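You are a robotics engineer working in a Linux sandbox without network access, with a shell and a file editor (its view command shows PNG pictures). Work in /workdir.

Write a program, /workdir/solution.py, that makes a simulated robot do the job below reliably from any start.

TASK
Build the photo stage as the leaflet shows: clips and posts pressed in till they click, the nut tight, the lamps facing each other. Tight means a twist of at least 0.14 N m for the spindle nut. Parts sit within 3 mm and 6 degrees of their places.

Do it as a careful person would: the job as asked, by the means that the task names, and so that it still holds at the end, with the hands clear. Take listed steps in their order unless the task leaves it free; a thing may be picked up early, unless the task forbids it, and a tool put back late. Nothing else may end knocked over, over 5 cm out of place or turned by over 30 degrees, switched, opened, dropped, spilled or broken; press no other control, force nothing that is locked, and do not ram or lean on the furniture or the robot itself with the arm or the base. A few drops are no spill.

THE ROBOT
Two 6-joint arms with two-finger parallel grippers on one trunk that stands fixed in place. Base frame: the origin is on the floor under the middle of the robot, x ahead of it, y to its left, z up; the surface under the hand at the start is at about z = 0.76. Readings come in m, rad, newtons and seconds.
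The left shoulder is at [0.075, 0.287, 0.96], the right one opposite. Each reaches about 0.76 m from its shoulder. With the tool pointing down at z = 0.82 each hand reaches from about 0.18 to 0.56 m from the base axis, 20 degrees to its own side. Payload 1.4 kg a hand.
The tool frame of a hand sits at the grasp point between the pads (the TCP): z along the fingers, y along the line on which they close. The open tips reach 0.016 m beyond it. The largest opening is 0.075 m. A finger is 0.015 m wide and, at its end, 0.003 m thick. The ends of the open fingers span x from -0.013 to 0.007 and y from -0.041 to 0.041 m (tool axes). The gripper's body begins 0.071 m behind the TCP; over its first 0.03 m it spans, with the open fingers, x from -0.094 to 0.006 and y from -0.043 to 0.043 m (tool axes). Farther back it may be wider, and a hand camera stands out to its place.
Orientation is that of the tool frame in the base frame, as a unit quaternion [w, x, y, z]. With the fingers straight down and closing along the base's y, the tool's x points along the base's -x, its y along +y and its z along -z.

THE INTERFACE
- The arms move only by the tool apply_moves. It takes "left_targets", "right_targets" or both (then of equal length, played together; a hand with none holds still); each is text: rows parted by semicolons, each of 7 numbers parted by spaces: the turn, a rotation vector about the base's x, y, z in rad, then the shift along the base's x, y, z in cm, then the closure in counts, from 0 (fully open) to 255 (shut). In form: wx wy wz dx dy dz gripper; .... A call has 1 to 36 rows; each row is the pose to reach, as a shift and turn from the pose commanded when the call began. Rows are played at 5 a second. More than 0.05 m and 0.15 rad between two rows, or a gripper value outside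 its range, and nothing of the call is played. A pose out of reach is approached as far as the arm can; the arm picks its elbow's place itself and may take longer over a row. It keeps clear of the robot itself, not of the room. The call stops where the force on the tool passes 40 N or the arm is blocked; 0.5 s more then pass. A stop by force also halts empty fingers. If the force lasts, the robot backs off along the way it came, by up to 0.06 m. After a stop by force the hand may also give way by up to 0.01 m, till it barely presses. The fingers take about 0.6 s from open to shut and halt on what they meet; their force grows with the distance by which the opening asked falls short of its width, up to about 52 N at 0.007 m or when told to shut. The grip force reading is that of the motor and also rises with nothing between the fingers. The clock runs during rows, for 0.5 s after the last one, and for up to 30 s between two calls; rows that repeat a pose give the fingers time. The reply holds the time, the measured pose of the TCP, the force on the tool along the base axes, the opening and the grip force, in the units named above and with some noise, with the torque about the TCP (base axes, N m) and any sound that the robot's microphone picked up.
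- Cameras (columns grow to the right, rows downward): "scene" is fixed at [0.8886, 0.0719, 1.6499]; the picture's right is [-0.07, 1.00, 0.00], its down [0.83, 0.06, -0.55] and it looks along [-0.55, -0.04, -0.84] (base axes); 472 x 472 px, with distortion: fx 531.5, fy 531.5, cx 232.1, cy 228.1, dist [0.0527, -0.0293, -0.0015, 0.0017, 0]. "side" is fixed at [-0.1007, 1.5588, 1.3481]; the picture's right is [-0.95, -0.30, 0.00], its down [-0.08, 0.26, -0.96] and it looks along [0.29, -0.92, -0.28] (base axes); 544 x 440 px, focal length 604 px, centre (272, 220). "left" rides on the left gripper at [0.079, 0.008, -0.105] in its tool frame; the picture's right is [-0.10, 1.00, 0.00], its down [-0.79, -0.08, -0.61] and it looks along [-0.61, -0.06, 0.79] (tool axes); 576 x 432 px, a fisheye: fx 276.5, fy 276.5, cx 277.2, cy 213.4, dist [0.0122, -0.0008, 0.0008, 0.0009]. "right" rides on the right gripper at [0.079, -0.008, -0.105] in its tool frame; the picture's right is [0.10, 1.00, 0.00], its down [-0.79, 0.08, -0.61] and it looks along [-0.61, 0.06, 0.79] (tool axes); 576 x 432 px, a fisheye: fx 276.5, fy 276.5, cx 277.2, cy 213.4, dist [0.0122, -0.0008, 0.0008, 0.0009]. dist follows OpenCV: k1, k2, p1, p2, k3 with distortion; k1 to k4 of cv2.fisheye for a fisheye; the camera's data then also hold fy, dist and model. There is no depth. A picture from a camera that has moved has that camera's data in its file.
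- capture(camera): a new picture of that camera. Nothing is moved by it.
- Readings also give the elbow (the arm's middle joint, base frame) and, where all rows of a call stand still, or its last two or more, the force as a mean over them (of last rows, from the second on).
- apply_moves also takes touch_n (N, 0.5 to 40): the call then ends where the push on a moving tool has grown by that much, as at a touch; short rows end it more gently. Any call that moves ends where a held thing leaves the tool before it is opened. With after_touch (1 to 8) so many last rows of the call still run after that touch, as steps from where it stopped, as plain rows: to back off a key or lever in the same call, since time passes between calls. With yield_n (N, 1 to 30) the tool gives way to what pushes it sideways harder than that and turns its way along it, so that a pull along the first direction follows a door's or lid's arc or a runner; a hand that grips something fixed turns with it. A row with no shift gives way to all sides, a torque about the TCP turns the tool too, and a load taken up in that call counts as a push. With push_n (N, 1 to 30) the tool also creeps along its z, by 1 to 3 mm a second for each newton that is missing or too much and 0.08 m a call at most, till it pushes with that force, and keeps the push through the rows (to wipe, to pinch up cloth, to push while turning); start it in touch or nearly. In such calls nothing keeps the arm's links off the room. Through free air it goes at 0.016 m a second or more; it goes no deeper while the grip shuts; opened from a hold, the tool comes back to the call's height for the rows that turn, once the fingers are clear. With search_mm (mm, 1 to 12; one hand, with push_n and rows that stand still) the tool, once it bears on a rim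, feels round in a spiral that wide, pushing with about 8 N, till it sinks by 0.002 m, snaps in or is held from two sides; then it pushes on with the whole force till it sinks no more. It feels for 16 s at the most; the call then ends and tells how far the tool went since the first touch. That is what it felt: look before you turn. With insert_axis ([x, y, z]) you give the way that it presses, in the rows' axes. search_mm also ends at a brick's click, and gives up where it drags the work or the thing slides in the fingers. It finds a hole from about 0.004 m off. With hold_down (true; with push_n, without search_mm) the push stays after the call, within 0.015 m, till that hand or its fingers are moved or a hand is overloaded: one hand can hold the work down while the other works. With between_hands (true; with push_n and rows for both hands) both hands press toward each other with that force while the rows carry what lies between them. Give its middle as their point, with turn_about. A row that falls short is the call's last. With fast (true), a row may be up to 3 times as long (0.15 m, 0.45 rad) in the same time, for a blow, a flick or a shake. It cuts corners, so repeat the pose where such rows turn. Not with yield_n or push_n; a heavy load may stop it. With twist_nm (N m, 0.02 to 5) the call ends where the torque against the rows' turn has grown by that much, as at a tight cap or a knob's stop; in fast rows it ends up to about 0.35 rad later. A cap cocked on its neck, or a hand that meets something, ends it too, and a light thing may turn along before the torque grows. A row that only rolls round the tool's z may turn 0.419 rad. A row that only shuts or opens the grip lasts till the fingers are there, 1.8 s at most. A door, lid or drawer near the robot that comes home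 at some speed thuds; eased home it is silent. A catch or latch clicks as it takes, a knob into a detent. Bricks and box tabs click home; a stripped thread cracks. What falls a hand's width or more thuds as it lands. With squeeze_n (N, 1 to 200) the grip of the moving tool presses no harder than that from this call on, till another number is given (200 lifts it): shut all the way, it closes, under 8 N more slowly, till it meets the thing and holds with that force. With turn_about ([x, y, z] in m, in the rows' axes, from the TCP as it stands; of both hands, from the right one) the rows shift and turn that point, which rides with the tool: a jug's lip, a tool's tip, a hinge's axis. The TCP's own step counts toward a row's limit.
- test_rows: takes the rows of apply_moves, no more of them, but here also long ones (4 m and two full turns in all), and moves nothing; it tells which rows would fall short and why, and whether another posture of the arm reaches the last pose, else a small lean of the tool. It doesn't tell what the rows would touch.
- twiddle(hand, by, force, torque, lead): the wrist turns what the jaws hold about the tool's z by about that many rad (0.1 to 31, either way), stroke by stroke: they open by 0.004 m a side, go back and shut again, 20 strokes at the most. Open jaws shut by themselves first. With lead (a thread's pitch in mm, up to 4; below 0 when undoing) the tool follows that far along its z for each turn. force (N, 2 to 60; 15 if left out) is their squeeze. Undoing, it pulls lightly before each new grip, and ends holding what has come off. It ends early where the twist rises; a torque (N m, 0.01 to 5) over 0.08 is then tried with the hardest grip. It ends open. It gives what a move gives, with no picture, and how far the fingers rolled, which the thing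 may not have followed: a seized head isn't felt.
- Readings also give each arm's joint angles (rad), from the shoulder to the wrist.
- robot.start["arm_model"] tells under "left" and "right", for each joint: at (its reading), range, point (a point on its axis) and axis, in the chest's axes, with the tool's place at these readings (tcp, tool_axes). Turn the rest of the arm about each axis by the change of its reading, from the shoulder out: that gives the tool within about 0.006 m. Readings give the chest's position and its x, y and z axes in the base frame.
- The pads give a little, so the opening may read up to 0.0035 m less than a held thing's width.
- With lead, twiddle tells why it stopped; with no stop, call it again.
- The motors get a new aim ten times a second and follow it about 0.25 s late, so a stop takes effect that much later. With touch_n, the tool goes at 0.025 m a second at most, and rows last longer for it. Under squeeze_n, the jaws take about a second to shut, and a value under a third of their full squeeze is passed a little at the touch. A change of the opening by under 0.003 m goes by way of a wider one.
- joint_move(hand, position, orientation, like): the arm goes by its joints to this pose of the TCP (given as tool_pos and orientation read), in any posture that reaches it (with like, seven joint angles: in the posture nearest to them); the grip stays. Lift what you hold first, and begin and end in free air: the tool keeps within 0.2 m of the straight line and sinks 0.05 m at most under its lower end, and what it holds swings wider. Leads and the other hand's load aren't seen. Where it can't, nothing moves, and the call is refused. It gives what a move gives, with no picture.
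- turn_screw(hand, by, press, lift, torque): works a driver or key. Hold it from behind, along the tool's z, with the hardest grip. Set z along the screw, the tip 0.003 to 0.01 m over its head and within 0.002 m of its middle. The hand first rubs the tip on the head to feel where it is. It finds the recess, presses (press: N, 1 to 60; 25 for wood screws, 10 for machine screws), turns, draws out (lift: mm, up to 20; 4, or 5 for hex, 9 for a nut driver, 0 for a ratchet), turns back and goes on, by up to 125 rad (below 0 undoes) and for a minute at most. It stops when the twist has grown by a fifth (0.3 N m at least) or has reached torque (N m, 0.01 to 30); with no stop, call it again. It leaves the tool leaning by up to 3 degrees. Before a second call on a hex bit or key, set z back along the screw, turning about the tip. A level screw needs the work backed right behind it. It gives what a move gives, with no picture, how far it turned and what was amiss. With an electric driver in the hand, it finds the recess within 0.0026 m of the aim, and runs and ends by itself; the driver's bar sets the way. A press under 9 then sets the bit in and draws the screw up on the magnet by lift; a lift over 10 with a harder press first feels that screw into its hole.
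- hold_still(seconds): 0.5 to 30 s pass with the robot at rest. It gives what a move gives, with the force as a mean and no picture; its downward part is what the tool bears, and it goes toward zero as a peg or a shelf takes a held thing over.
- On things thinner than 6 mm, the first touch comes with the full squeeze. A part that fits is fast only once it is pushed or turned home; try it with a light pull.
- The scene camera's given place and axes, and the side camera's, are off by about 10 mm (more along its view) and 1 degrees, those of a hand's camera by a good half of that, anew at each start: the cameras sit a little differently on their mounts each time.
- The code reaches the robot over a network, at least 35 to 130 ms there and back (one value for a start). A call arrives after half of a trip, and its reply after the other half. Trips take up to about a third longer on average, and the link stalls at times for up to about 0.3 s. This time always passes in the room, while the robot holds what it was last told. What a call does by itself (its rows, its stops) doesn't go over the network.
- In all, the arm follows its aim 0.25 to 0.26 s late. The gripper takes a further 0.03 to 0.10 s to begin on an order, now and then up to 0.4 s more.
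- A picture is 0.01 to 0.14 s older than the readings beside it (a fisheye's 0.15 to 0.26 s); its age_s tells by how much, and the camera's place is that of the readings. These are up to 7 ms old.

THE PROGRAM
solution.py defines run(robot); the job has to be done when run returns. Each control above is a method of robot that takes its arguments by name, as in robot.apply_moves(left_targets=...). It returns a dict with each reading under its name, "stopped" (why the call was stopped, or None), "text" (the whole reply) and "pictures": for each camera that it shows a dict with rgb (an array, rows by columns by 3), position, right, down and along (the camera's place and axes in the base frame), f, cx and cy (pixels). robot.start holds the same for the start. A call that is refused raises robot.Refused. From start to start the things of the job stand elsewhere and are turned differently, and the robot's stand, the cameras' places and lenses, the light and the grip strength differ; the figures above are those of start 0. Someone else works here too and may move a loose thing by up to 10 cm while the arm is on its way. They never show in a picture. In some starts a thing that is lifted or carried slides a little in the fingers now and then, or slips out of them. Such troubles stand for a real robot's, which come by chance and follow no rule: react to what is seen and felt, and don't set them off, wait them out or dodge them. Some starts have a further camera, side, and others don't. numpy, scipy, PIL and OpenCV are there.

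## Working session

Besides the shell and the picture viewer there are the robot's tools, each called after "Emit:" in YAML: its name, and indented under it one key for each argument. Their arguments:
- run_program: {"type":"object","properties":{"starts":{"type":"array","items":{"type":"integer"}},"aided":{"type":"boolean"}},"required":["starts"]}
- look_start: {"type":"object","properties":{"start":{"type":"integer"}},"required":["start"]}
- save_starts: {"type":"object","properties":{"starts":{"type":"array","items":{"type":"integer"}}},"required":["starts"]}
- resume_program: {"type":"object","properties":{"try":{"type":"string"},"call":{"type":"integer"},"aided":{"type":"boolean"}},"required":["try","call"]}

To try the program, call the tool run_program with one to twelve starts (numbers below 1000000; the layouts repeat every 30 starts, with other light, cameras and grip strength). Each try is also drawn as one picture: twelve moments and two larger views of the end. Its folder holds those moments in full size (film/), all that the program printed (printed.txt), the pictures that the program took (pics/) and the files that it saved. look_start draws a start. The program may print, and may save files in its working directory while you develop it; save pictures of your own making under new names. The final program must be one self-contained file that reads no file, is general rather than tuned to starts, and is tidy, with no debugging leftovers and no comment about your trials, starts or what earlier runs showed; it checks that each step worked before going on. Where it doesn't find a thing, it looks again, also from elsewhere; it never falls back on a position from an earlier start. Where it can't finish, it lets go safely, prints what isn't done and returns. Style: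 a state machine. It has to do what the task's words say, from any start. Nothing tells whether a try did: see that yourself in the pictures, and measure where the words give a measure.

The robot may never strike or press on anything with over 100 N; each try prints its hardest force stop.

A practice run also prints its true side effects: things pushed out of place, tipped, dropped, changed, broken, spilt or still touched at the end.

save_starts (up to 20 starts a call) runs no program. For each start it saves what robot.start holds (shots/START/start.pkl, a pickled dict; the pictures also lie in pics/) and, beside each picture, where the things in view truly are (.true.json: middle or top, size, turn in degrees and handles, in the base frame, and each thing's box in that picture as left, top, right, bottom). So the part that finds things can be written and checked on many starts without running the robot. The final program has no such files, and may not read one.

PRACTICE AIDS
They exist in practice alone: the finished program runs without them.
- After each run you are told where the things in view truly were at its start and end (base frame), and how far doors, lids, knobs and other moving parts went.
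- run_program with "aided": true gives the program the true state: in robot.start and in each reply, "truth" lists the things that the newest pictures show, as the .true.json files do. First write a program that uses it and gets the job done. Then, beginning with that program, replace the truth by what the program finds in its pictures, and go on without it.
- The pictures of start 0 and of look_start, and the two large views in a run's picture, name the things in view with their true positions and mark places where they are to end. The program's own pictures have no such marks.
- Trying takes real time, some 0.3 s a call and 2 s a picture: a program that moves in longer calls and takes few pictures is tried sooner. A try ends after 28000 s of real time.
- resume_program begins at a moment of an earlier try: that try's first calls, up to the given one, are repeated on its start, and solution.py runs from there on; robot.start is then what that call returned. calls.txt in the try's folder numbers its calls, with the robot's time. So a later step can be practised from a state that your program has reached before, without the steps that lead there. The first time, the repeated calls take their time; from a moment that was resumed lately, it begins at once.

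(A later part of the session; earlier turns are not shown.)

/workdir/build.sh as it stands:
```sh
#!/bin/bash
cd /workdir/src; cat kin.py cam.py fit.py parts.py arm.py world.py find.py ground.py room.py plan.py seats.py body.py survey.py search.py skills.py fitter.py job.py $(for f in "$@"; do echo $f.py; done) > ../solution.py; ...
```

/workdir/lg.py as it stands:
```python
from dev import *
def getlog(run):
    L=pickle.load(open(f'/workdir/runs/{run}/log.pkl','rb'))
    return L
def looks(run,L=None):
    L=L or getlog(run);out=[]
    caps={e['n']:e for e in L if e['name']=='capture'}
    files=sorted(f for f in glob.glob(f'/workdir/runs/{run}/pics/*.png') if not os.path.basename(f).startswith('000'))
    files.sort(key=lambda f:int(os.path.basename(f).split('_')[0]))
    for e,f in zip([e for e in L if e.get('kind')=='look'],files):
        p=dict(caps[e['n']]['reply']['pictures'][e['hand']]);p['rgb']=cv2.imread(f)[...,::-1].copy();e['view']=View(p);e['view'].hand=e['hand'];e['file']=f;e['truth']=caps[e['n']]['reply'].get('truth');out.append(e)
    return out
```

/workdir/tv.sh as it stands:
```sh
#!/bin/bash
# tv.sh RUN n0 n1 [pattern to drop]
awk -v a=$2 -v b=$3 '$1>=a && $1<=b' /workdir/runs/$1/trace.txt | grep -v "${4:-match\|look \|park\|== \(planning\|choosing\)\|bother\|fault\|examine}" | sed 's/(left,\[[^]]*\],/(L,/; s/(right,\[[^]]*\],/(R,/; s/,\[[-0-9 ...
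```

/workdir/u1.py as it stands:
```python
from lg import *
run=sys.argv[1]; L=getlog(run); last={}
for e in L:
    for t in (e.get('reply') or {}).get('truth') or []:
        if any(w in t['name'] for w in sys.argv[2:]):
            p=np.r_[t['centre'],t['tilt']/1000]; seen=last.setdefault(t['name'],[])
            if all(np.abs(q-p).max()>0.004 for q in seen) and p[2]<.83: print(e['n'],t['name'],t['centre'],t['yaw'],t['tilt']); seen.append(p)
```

```bash
cd /workdir && grep -n "TROUBLE\|== finishing" runs/017_start48/trace.txt | cut -c1-100 | sed -n 4,10p; ./py u1.py 017_start48 'clip'; a=$(grep "== finishing left clip" runs/017_start48/trace.txt | cut -d' ' -f1); W=220 ./tv.sh 017_start48 $a $((a+75)) 'way_to\|park\|== \|bother\|fault\|examine\|match base' | head -60; grep "found clip" runs/017_start48/trace.txt
```

```text
512:414 796 == finishing plinth wall 1827 cpu 31 mem 244
644:494 966 == finishing left clip wall 2151 cpu 41 mem 244
698:521 1022 TROUBLE the left hand did not get the clip
744:537 1060 TROUBLE the left hand did not get the clip
834:596 1168 == finishing right clip wall 2530 cpu 54 mem 244
908:634 1238 == finishing left post wall 2653 cpu 60 mem 244
977:664 1293 == finishing right post wall 2762 cpu 63 mem 244
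4 yellow card clip [0.635, -0.222, 0.77] -85.0 90
4 yellow card clip [0.632, -0.121, 0.77] 79.0 90
429 yellow card clip [0.311, -0.061, 0.811] -1.0 88
439 yellow card clip [0.31, -0.061, 0.776] -1.0 90
450 yellow card clip [0.311, 0.12, 0.822] 179.0 0
460 yellow card clip [0.312, 0.12, 0.783] 179.0 0
476 yellow card clip [0.561, 0.105, 0.817] -90.0 1
497 yellow card clip [0.558, 0.106, 0.794] -91.0 0
542 yellow card clip [0.325, 0.118, 0.815] 159.0 90
551 yellow card clip [0.325, 0.12, 0.776] 160.0 90
573 yellow card clip [0.561, -0.007, 0.811] 90.0 1
600 yellow card clip [0.558, -0.006, 0.794] 89.0 0
494 966 [494] plan ([0.5621 0.0047 0.7769],right clip,None) -> Plan(Opt(right 1.32 w24 z[ 0.6055 -0.1118 -0.788 ] at [ 0.6229 -0.1082 0.77 ]), board, Opt(right 0.53 w24 z[-0.2106 0.5785 -0.788 ] at [ 0.3226 -0.0709 0.775
497 974 look right pic 55
497 974 match clip q 0.90 n 84 s 1.16 [-0.2 -0.2 1. ] [ 1.1 -0.7 -0.6]
497 974 match clip loose q 0.90 n 84 s 1.16 [-0.4 -0.5 1.1] [ 1.5 -0.7 -0.9]
503 983 [498] reach (right) -> 0.003509 | [ 6.6 89.7 -8.4] mm [ 61.5 -113.5 -7.1] strain [ 0. 0. 1.04 -0.02 0. 0. ]
505 986 [503] close_on (clip,right,Grasp) -> True width 23.4 of 24.0
505 986 [494] grip (clip,Opt(right 1.32 w24 z[ 0.6055 -0.1118 -0.788 ] at [ 0.6229 -0.1082 0.77 ])) -> True 
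506 988 [506] plan ([0.562 0.0048 0.7769],right clip,Grasp) -> Plan(Opt(right 0.00 w24 z[ 0.6135 -0.1002 -0.7833] at [ 0.6225 -0.1087 0.8119]), air, Opt(left 0.28 w24 z[ 0.0727 -0.9955 0.061 ] at [ 0.3348 -0.0532 1.0234]
509 997 look right pic 56
509 997 match clip q 0.92 n 126 s 1.30 [-0.2 0.1 -0.8] [-0.8 -0.3 2. ]
509 997 match clip loose q 0.91 n 125 s 1.30 [-0.1 0.2 -1. ] [-0.9 -0.3 2. ]
509 997 match clip loose q 0.38 n 49 s 0.38 [2.3 0.2 1.1] [-2.4 -0.5 7.2]
509 997 match clip loose q 0.46 n 55 s 0.45 [-2.8 -0.5 -0.4] [-1.4 -3.8 6.1]
509 997 match clip loose q 0.91 n 129 s 1.30 [-14.2 -1. -5.8] [-1.7 -3. 5. ]
509 997 match clip loose q 0.55 n 42 s 0.78 [-3.1 -0.6 -0.8] [-1.6 -1.6 5.5]
509 997 match clip loose q 0.71 n 96 s 1.10 [-5. -0.9 -0.7] [-1.8 0.2 6. ]
509 997 match clip loose q 0.74 n 101 s 1.11 [8.4 0.6 4. ] [-0.5 0.2 2.4]
509 997 match clip q 0.92 n 126 s 1.30 [-0.2 0.1 -0.8] [-0.8 -0.3 2. ]
509 997 match clip loose q 0.91 n 125 s 1.30 [-0.1 0.2 -1. ] [-0.9 -0.3 2. ]
513 1007 look left pic 57
513 1007 match clip q 0.86 n 128 s 1.20 [-0.3 -0.1 0.4] [ 2.4 -1.2 0.8]
513 1007 match clip loose q 0.86 n 128 s 1.20 [-0.6 -0.1 0.4] [ 2.4 -1.4 1. ]
513 1007 match clip loose q 0.58 n 84 s 0.84 [ 0. -0.8 0.5] [ 3. 0.9 -0.5]
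513 1007 match clip loose q 0.64 n 55 s 0.95 [-0.4 -0.7 0.8] [2.6 1.2 0.7]
513 1007 match clip loose q 0.64 n 56 s 0.92 [-0.8 -0.8 0.7] [1.7 2.3 3. ]
513 1007 match clip loose q 0.68 n 90 s 1.06 [2.2 0.2 0.8] [ 2.2 -2.7 1.2]
513 1007 match clip loose q 0.77 n 92 s 1.01 [-1.9 -0.5 -0.4] [ 1.4 -2.3 3.9]
513 1007 match clip loose q 0.75 n 92 s 1.01 [10.9 0.6 4.2] [ 2.8 -1.4 -0.2]
513 1007 match clip q 0.86 n 128 s 1.20 [-0.5 -0.1 0.3] [ 2.4 -1.3 0.9]
513 1007 match clip loose q 0.86 n 128 s 1.20 [-0.6 -0.1 0.3] [ 2.4 -1.5 1.1]
514 1008 [513] reach (left) -> 0.001574 | [-57.8 26.5 75. ] mm [-225.4 -61.3 247. ] strain [-0.1 0. 0. 0. 0. 0. ]
516 1009 look left pic 58
516 1009 match clip q 0.90 n 138 s 1.25 [-0. 0.1 -0. ] [-0. -0.2 -0.3]
516 1009 match clip loose q 0.90 n 138 s 1.25 [-0. 0.1 0. ] [ 0. -0.2 -0.3]
516 1009 match clip loose q 0.60 n 90 s 0.82 [-0.6 -0.2 -0.4] [ 0.4 1. -1.4]
516 1009 match clip loose q 0.56 n 68 s 0.79 [-0.5 0. -0.6] [-0.6 -1.2 1.4]
516 1009 match clip loose q 0.56 n 86 s 0.78 [-3.6 -0.9 -0.8] [-0.6 4.9 1.2]
516 1009 match clip loose q 0.74 n 101 s 1.14 [4. 0.6 1.1] [ 0.2 -0.5 -1.2]
516 1009 match clip loose q 0.70 n 89 s 0.96 [0.6 0.3 0.2] [-0.8 -3. 2.7]
516 1009 match clip loose q 0.68 n 81 s 0.98 [9.2 0.8 3.1] [ 0.2 -0.1 -0.9]
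516 1009 match clip q 0.90 n 138 s 1.25 [-0. 0.1 0. ] [ 0. -0.2 -0.3]
516 1009 match clip loose q 0.90 n 138 s 1.25 [-0. 0.1 0. ] [ 0. -0.2 -0.3]
517 1012 [516] reach (L,0.0015) -> 0.001497 | [-57.8 26.5 75.1] mm [-225.5 -61.4 246.5] strain [-0.09 0. 0. 0. 0. 0. ]
519 1019 [517] close_on (clip,left,Grasp) -> False width 30.8 of 24.0
521 1022 [506] hand_over (clip,Opt(left 0.28 w24 z[ 0.0727 -0.9955 0.061 ] at [ 0.3348 -0.0532 1.0234])) RAISED Trouble('the left hand did not get the clip')
521 1022 TROUBLE the left hand did not get the clip
522 1024 [522] plan ([0.5622 0.0047 0.7769],right clip,Grasp) -> Plan(Opt(right 0.00 w24 z[ 0.0216 0.9584 -0.2846] at [ 0.3368 -0.0572 1.0234]), air, Opt(left 0.88 w24 z[ 0.0624 -0.9955 0.0709] at [ 0.3343 -0.0542 1.0252
526 1035 look right pic 59
526 1035 match clip q 0.80 n 129 s 1.21 [ 0.2 0.4 -0.3] [-0.4 1.2 0.4]
526 1035 match clip loose q 0.78 n 130 s 1.21 [ 0.6 0.8 -0.9] [-0.6 1.4 0.3]
526 1035 match clip loose q 0.48 n 64 s 0.64 [-5.5 0.1 -1. ] [ 0.1 6.4 -3.8]
526 1035 match clip loose q 0.53 n 79 s 0.73 [-9.7 -1.2 -3.1] [ 0.9 0.2 -2.1]
526 1035 match clip loose q 0.80 n 135 s 1.20 [-13.5 -0.5 -5.4] [-1.4 -0.9 3.4]
526 1035 match clip loose q 0.54 n 51 s 0.86 [0.3 0.1 0. ] [ 0.3 0. -0.3]
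526 1035 match clip loose q 0.66 n 100 s 1.05 [-4.5 -0.1 -1.7] [-1.6 0.9 4.3]
526 1035 match clip loose q 0.66 n 101 s 1.04 [9.2 1.3 3. ] [-0.5 1.6 0.7]
526 1035 match clip q 0.81 n 130 s 1.21 [ 0.3 0.5 -0.3] [-0.4 1.4 0.4]
526 1035 match clip loose q 0.78 n 130 s 1.21 [ 0.6 0.8 -0.9] [-0.6 1.4 0.3]
529 1044 look left pic 60
529 1044 match clip q 0.87 n 123 s 1.20 [-0. -0. 0.3] [ 0.2 -1.1 0.1]
76 164   found clip 1.06 [ 0.6439 -0.2114  0.77  ] z [0.9915 0.1303 0.    ] x [-0.1303  0.9915 -0.    ]
76 164   found clip 0.99 [ 0.6396 -0.1112  0.77  ] z [ 0.9834 -0.1815  0.    ] x [ 0.1815  0.9834 -0.    ]
```

```bash
cd /workdir && cat src/cam.py src/find.py src/seats.py; sed -n 1,120p src/fit.py
```

```text
# ---------------------------------------------------------------- pictures

class View:
    """A picture with its lens; T is the camera's pose (x right, y down, z along)."""

    def __init__(self, pic):
        self.rgb = np.asarray(pic['rgb'])
        self.h, self.w = self.rgb.shape[:2]
        u, _, vt = np.linalg.svd(np.array([pic['right'], pic['down'], pic['along']], float).T)
        self.T = pose(u @ vt, pic['position'])
        self.f = np.array([pic['f'], pic.get('fy', pic['f'])], float)
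        self.c = np.array([pic['cx'], pic['cy']], float)
        self.fisheye = pic.get('model') == 'fisheye'
        self.k = np.array(pic.get('dist', np.zeros(5)), float)

    def lens(self, P):
        """Pixels of points given in the camera's own frame."""
        if self.fisheye:
            r = np.sqrt(P[..., 0] ** 2 + P[..., 1] ** 2) + 1e-12
            a = np.arctan2(r, P[..., 2])
            k, a2 = self.k, a * a
            s = a * (1 + a2 * (k[0] + a2 * (k[1] + a2 * (k[2] + a2 * k[3])))) / r
            return P[..., :2] * s[..., None] * self.f + self.c
        xy = np.clip(P[..., :2] / np.maximum(P[..., 2:], 1e-3), -1.3, 1.3)
        x, y, k = xy[..., 0], xy[..., 1], self.k
        r2 = x * x + y * y
        s = 1 + r2 * (k[0] + r2 * (k[1] + r2 * k[4]))
        xd = x * s + 2 * k[2] * x * y + k[3] * (r2 + 2 * x * x)
        yd = y * s + 2 * k[3] * x * y + k[2] * (r2 + 2 * y * y)
        return np.stack([xd, yd], -1) * self.f + self.c

    def project(self, P, T=None):
        return self.lens(apply(inv(self.T if T is None else T), P))

    def bearing(self, uv):
        """Unit rays of pixels in the camera's own frame."""
        xy = (np.asarray(uv, float) - self.c) / self.f
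        if self.fisheye:
            d = np.linalg.norm(xy, axis=-1) + 1e-12
            a, k = d, self.k
            for _ in range(4):
                a2 = a * a
                a = d / (1 + a2 * (k[0] + a2 * (k[1] + a2 * (k[2] + a2 * k[3]))))
            return np.concatenate([xy * (np.sin(a) / d)[..., None], np.cos(a)[..., None]], -1)
        P = np.concatenate([xy, np.ones_like(xy[..., :1])], -1)
        for _ in range(4):
            P[..., :2] += xy - (self.lens(P) - self.c) / self.f
        return unit(P)

    def on_level(self, uv, z, T):
        d = self.bearing(uv) @ T[:3, :3].T
        return T[:3, 3] + d * ((z - T[2, 3]) / np.minimum(d[..., 2:], -1e-3))

    def inside(self, uv, border=3):
        ok = (uv[..., 0] > border) & (uv[..., 0] < self.w - 1 - border)
        ok &= (uv[..., 1] > border) & (uv[..., 1] < self.h - 1 - border)
        if self.fisheye:
            ok &= np.linalg.norm(uv - self.c, axis=-1) < 282 - border
        return ok

    def sample(self, uv, img=None):
        uv = np.asarray(uv, np.float32)
        flat = uv.reshape(-1, 1, 2) if uv.ndim != 3 else uv
        out = cv2.remap(colours(self) if img is None else img, flat, None, cv2.INTER_LINEAR,
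                        borderMode=cv2.BORDER_REPLICATE)
        return out.reshape(uv.shape[:-1] + out.shape[2:])


@functools.lru_cache(6)
def colours(view):
    return view.rgb.astype(np.float32)


@functools.lru_cache(6)
def gradients(view):
    smooth = cv2.GaussianBlur(colours(view), (0, 0), 0.8)
    level = cv2.GaussianBlur(view.rgb.max(2).astype(np.float32), (0, 0), 2.0)[..., None] + 20
    return [cv2.Sobel(smooth, cv2.CV_32F, dx, 1 - dx) / (8 * level) for dx in (1, 0)]


# ---------------------------------------------------------------- finding things in pictures

def socket_spots(view):
    """Pixels of dark holes within bright, colourless rims, the clearest first."""
    grey = colours(view).min(2)
    spots = []
    for size in (7, 13, 25):
        shut = cv2.morphologyEx(grey, cv2.MORPH_CLOSE, cv2.getStructuringElement(cv2.MORPH_ELLIPSE, (size, size)))
        opened = cv2.morphologyEx(shut, cv2.MORPH_OPEN, np.ones((2 * size + 5, 2 * size + 5), np.uint8))
        holes = ((shut - grey > 0.4 * shut) & (shut > 1.25 * opened + 12)).astype(np.uint8)
        n, labels, stats, centres = cv2.connectedComponentsWithStats(holes)
        for i in range(1, n):
            x, y, w, h, area = stats[i]
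            if area < max(4, 0.5 * w * h) or max(w, h) > 2.2 * size or not view.inside(centres[i], 6):
                continue
            a = np.linspace(0, 2 * np.pi, 16, endpoint=False)
            ring = np.c_[np.cos(a) * (w + 1), np.sin(a) * (h + 1)] / 2
            cuts = view.sample(centres[i] + np.linspace(0.9, 3.2, 14)[:, None, None] * ring, grey)
            rim, ground = cuts[:9].max(0), cuts[7:].min(0)
            clear = np.percentile((rim - np.maximum(ground, grey[labels == i].min())) / (rim + 10), 20)
            if clear > 0.15:
                spots.append((clear, centres[i]))
    kept = []
    for _, uv in sorted(spots, key=lambda spot: -spot[0]):
        if all(np.linalg.norm(uv - other) > 6 for other in kept):
            kept.append(uv)
    return np.array(kept[:14]).reshape(-1, 2)


def base_guesses(view, cam):
    """Poses of the base at which three or four of its sockets lie on spots, the best first."""
    uv = socket_spots(view)
    uv = uv[(view.bearing(uv) @ cam[2, :3]) < -0.2]
    at = view.on_level(uv, BASE_TOP, cam)[:, :2] @ [1, 1j]
    marks = np.array(POST_SOCKETS + CLIP_SOCKETS) @ [0.001, 0.001j]
    guesses = {}
    for i, j in itertools.permutations(range(len(at)), 2):
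        for a, b in itertools.combinations(range(4), 2):
            turn = (at[j] - at[i]) / (marks[b] - marks[a])
            miss = np.abs(at[i] + turn * (marks[:, None] - marks[a]) - at)
            hit, nearest = miss.min(1) < 0.02, miss.argmin(1)
            if abs(np.log(abs(turn))) < 0.25 and hit.sum() >= 3:
                centre = at[i] - turn * marks[a]
                T = pose(rz(np.angle(turn)), [centre.real, centre.imag, BASE_TOP])
                guesses[tuple(np.where(hit, nearest, -1))] = T
    ranked = []
    for pairs, T0 in guesses.items():
        pairs, T = np.array(pairs), T0
        P, goal = np.c_[marks.real, marks.imag, np.zeros(4)][pairs >= 0], uv[pairs[pairs >= 0]]
        prior = np.linalg.inv(spread(3, 20, 50, 20))
        for _ in range(5):
            now = view.project(apply(T, P), cam).ravel()
            J = np.array([view.project(apply(nudged(T, e), P), cam).ravel() - now for e in np.eye(6) * 1e-5]).T / 1e-5
            T = nudged(T, np.linalg.solve(J.T @ J + prior, J.T @ (goal.ravel() - now) - prior @ offset(T, T0)))
        cost = ((view.project(apply(T, P), cam) - goal) ** 2).sum() + offset(T, T0) @ prior @ offset(T, T0)
        ranked.append((cost - 10 * len(P), T))
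    return [T for _, T in sorted(ranked, key=lambda guess: guess[0])[:4]]


# ---------------------------------------------------------------- the job, as the leaflet shows it

class Step:
    """A part and its seat: the step whose part carries it (else the base), its pose there (mm, degrees),
    how far it slides in, from how high over that it is lined up, how it is made fast, and what is to be seen beside it."""

    def __init__(self, title, name, host, point, yaw, entry, hover=14, fix=None, marks=()):
        self.title, self.name, self.host, self.fix, self.marks = title, name, host, fix, marks
        self.seat = self.turned = pose(rz(np.radians(yaw)), np.array(point) / 1000)
        self.entry, self.hover, self.rise = entry / 1000, hover / 1000, (entry + hover + 10) / 1000
        self.thing, self.done, self.troubles, self.moves, self.rightings = None, False, 0, 0, 0

    @property
    def place(self):
        """The pose of the seated part; a round one counts as not turned."""
        return self.seat if KINDS[self.name].round else self.turned


def leaflet_steps():
    ring = Step('bearing ring', 'ring', None, SPINDLE + (0,), 0, 36.6)
    platter = Step('platter', 'platter', None, SPINDLE + (10,), 0, 26.6)
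    nut = Step('spindle nut', 'nut', None, SPINDLE + (27,), 0, 7.5, 16, fix='screw', marks=[platter])
    plinth = Step('plinth', 'plinth', None, SPINDLE + (15,), 0, 12, 24, marks=[platter])
    clips = [Step(side + ' clip', 'clip', None, at + (-11,), 90, 11, fix='click') for side, at in zip(HANDS, CLIP_SOCKETS)]
    posts = [Step(side + ' post', 'post', None, at + (-13,), 0, 13, fix='click') for side, at in zip(HANDS, POST_SOCKETS)]
    lamps = [Step(side + ' lamp', 'lamp', post, (0, 0, 73.3), -90 * SIDE[side], 11.7, marks=[post])
             for side, post in zip(HANDS, posts)]
    filters = [Step(name + ' filter', name, lamp, (13.6, 0, 2.9), 0, 33.1, marks=[lamp])
               for name, lamp in zip(('orange', 'blue'), lamps)]
    backdrop = Step('backdrop', 'backdrop', None, (CLIP_SOCKETS[0][0], 0, 5.8), 90, 17.2, marks=clips)
    return [ring, platter, nut, plinth] + clips + posts + lamps + filters + [backdrop]


# ---------------------------------------------------------------- shapes and their outlines

# name: (usual colour, direction in colour space that tells it from an unknown ground)
PAINTS = {
    'white': ((215, 208, 195), (1, 1, 1)), 'black': ((12, 10, 8), (-1, -1, -1)),
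    'finger': ((38, 34, 30), (-1, -1, -1)), 'plate': ((85, 82, 80), None),
    'steel': ((140, 135, 128), None), 'slate': ((55, 56, 62), None), 'wood': ((170, 125, 75), None),
    'yellow': ((190, 155, 20), (1, 1, -2)), 'brass': ((150, 115, 40), (1, 0.6, -1.6)),
    'red': ((175, 35, 25), (2, -1, -1)), 'orange': ((215, 100, 20), (1, -0.2, -0.8)),
    'blue': ((40, 75, 160), (-1, -0.3, 1.3)), 'green': ((30, 95, 35), (-1, 2, -1)),
    'lens': ((150, 125, 75), None), 'board': ((105, 103, 98), None), 'bore': ((90, 70, 30), None),
}
# name: (lowest hue, highest hue, least saturation)
TINTS = {'yellow': (39, 60, 0.5), 'brass': (33, 54, 0.35), 'wood': (24, 43, 0.28), 'orange': (15, 35, 0.62),
         'red': (-10, 14, 0.48), 'blue': (200, 240, 0.24), 'green': (90, 150, 0.33)}
PAINT_NAMES = list(PAINTS)
PAINT_RGB = np.array([p[0] for p in PAINTS.values()], float)
BORE = PAINT_NAMES.index('bore')
PAINT_AXIS = unit([p[1] or (0, 0, 0) for p in PAINTS.values()])


class Hull:
    """A convex solid; lengths are given in mm."""

    def __init__(self, paint, corners, edges=()):
        self.paint = PAINT_NAMES.index(paint)
        self.corners = np.array(corners, float) / 1000
        self.planes = np.unique(ConvexHull(self.corners).equations.round(7), axis=0)
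        self.edges = np.array(edges, int).reshape(-1, 2)
        self.middle = (self.corners.min(0) + self.corners.max(0)) / 2
        self.size = np.linalg.norm(self.corners - self.middle, axis=1).max()
        self.thick = np.ptp(self.corners, axis=0).min() > 0.0005

    def hit(self, o, d):
        n, off = self.planes[:, :3], self.planes[:, 3]
        slope = n @ d.T + 1e-14
        t = -(n @ o + off)[:, None] / slope
        enter = np.where(slope < 0, t, -np.inf)
        near, far = enter.max(0), np.where(slope >= 0, t, np.inf).min(0)
        return np.where((near < far) & (near > 0), near, np.inf), n[enter.argmax(0)]

    def lines(self, eye, step):
        return segments(self.corners[self.edges[:, 0]], self.corners[self.edges[:, 1]], step)

    def depth(self, P):
        return (self.planes[:, :3] @ P.reshape(-1, 3).T + self.planes[:, 3:]).max(0).reshape(P.shape[:-1])


class Disc:
    """An upright cylinder; lengths are given in mm."""

    def __init__(self, paint, r, z0, z1, at=(0, 0)):
        self.paint = PAINT_NAMES.index(paint)
        self.r, self.z0, self.z1, self.at = r / 1000, z0 / 1000, z1 / 1000, np.array(at) / 1000
        self.middle = np.r_[self.at, (self.z0 + self.z1) / 2]
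        self.size = np.hypot(self.r, (self.z1 - self.z0) / 2)
        self.thick = self.z1 - self.z0 > 0.0005

    def hit(self, o, d):
        c = o[:2] - self.at
        a, b = (d[:, :2] ** 2).sum(1) + 1e-12, d[:, :2] @ c
        disc = b * b - a * (c @ c - self.r ** 2)
        root = np.sqrt(np.maximum(disc, 0))
        dz = np.where(np.abs(d[:, 2]) < 1e-12, 1e-12, d[:, 2])
        t0, t1 = (self.z0 - o[2]) / dz, (self.z1 - o[2]) / dz
        wall, cap = (-b - root) / a, np.minimum(t0, t1)
        near, far = np.maximum(wall, cap), np.minimum((-b + root) / a, np.maximum(t0, t1))
        n = np.zeros_like(d)
        n[:, :2] = (c + d[:, :2] * near[:, None]) / self.r * (wall > cap)[:, None]
        n[:, 2] = -np.sign(dz) * (wall <= cap)
        return np.where((disc > 0) & (near < far) & (near > 0), near, np.inf), n

    def lines(self, eye, step):
        a = np.linspace(0, 2 * np.pi, max(12, int(2 * np.pi * self.r / step)), endpoint=False)
        ring, along = np.c_[np.cos(a), np.sin(a), 0 * a], np.c_[-np.sin(a), np.cos(a), 0 * a]
        top, c, drop = np.r_[self.at, self.z1], eye[:2] - self.at, (self.z1 - self.z0) * UP
        out = [np.hstack([ring * self.r + top, along])]
        if self.thick:
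            out.append(np.hstack([ring * self.r + top - drop, along]))
        if self.thick and np.linalg.norm(c) > self.r:
            b = np.arctan2(c[1], c[0]) + np.array([-1, 1]) * np.arccos(self.r / np.linalg.norm(c))
            ends = top + self.r * np.c_[np.cos(b), np.sin(b), 0 * b]
            out.append(segments(ends - drop, ends, step))
        return np.concatenate(out)

    def depth(self, P):
        side = np.linalg.norm(P[..., :2] - self.at, axis=-1) - self.r
        return np.maximum(side, np.maximum(self.z0 - P[..., 2], P[..., 2] - self.z1))


def segments(A, B, step):
    """Points with their directions, six numbers a row, along the lines from A to B."""
    lengths = np.linalg.norm(B - A, axis=1)
    n = (lengths / step + 0.3).astype(int)
    k = np.repeat(np.arange(len(n)), n)
    s = (np.arange(len(k)) - (np.cumsum(n) - n)[k] + 1.0) / (n[k] + 1)
    return np.hstack([A[k] + s[:, None] * (B - A)[k], ((B - A) / lengths[:, None])[k]])


def box(paint, xs, ys, zs, drawn=True):
    corners = [(x, y, z) for z in zs for y in ys for x in xs]
    edges = [(a, a + k) for a in range(8) for k in (1, 2, 4) if not a & k]
    thin = [k for k, v in zip((1, 2, 4), (xs, ys, zs)) if abs(v[1] - v[0]) < 1]
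    edges = [(a, b) for a, b in edges if all(a & b & k for k in thin)]
    return Hull(paint, corners, edges if drawn else ())


def prism(paint, profile, xs):
    """A convex profile in y and z, drawn out along x."""
    n = len(profile)
    edges = [(i + k, (i + 1) % n + k) for i in range(n) for k in (0, n)] + [(i, i + n) for i in range(n)]
    return Hull(paint, [(x, y, z) for x in xs for y, z in profile], edges)


def skin(solids):
    """Points along the edges of a shape."""
    P = [s.lines(np.array([1.0, 0, 0]), 0.006)[:, :3] for s in solids if s.thick]
    return np.concatenate(P + [s.corners for s in solids if isinstance(s, Hull)])
```

```bash
cd /workdir && rm -rf src_bak7 && cp -r src src_bak7 && rm -rf runs/016_*/pics && ./build.sh rec && df -h /workdir | tail -1
```

```text
/dev/vda        252G  2.8G   79G   4% /
```

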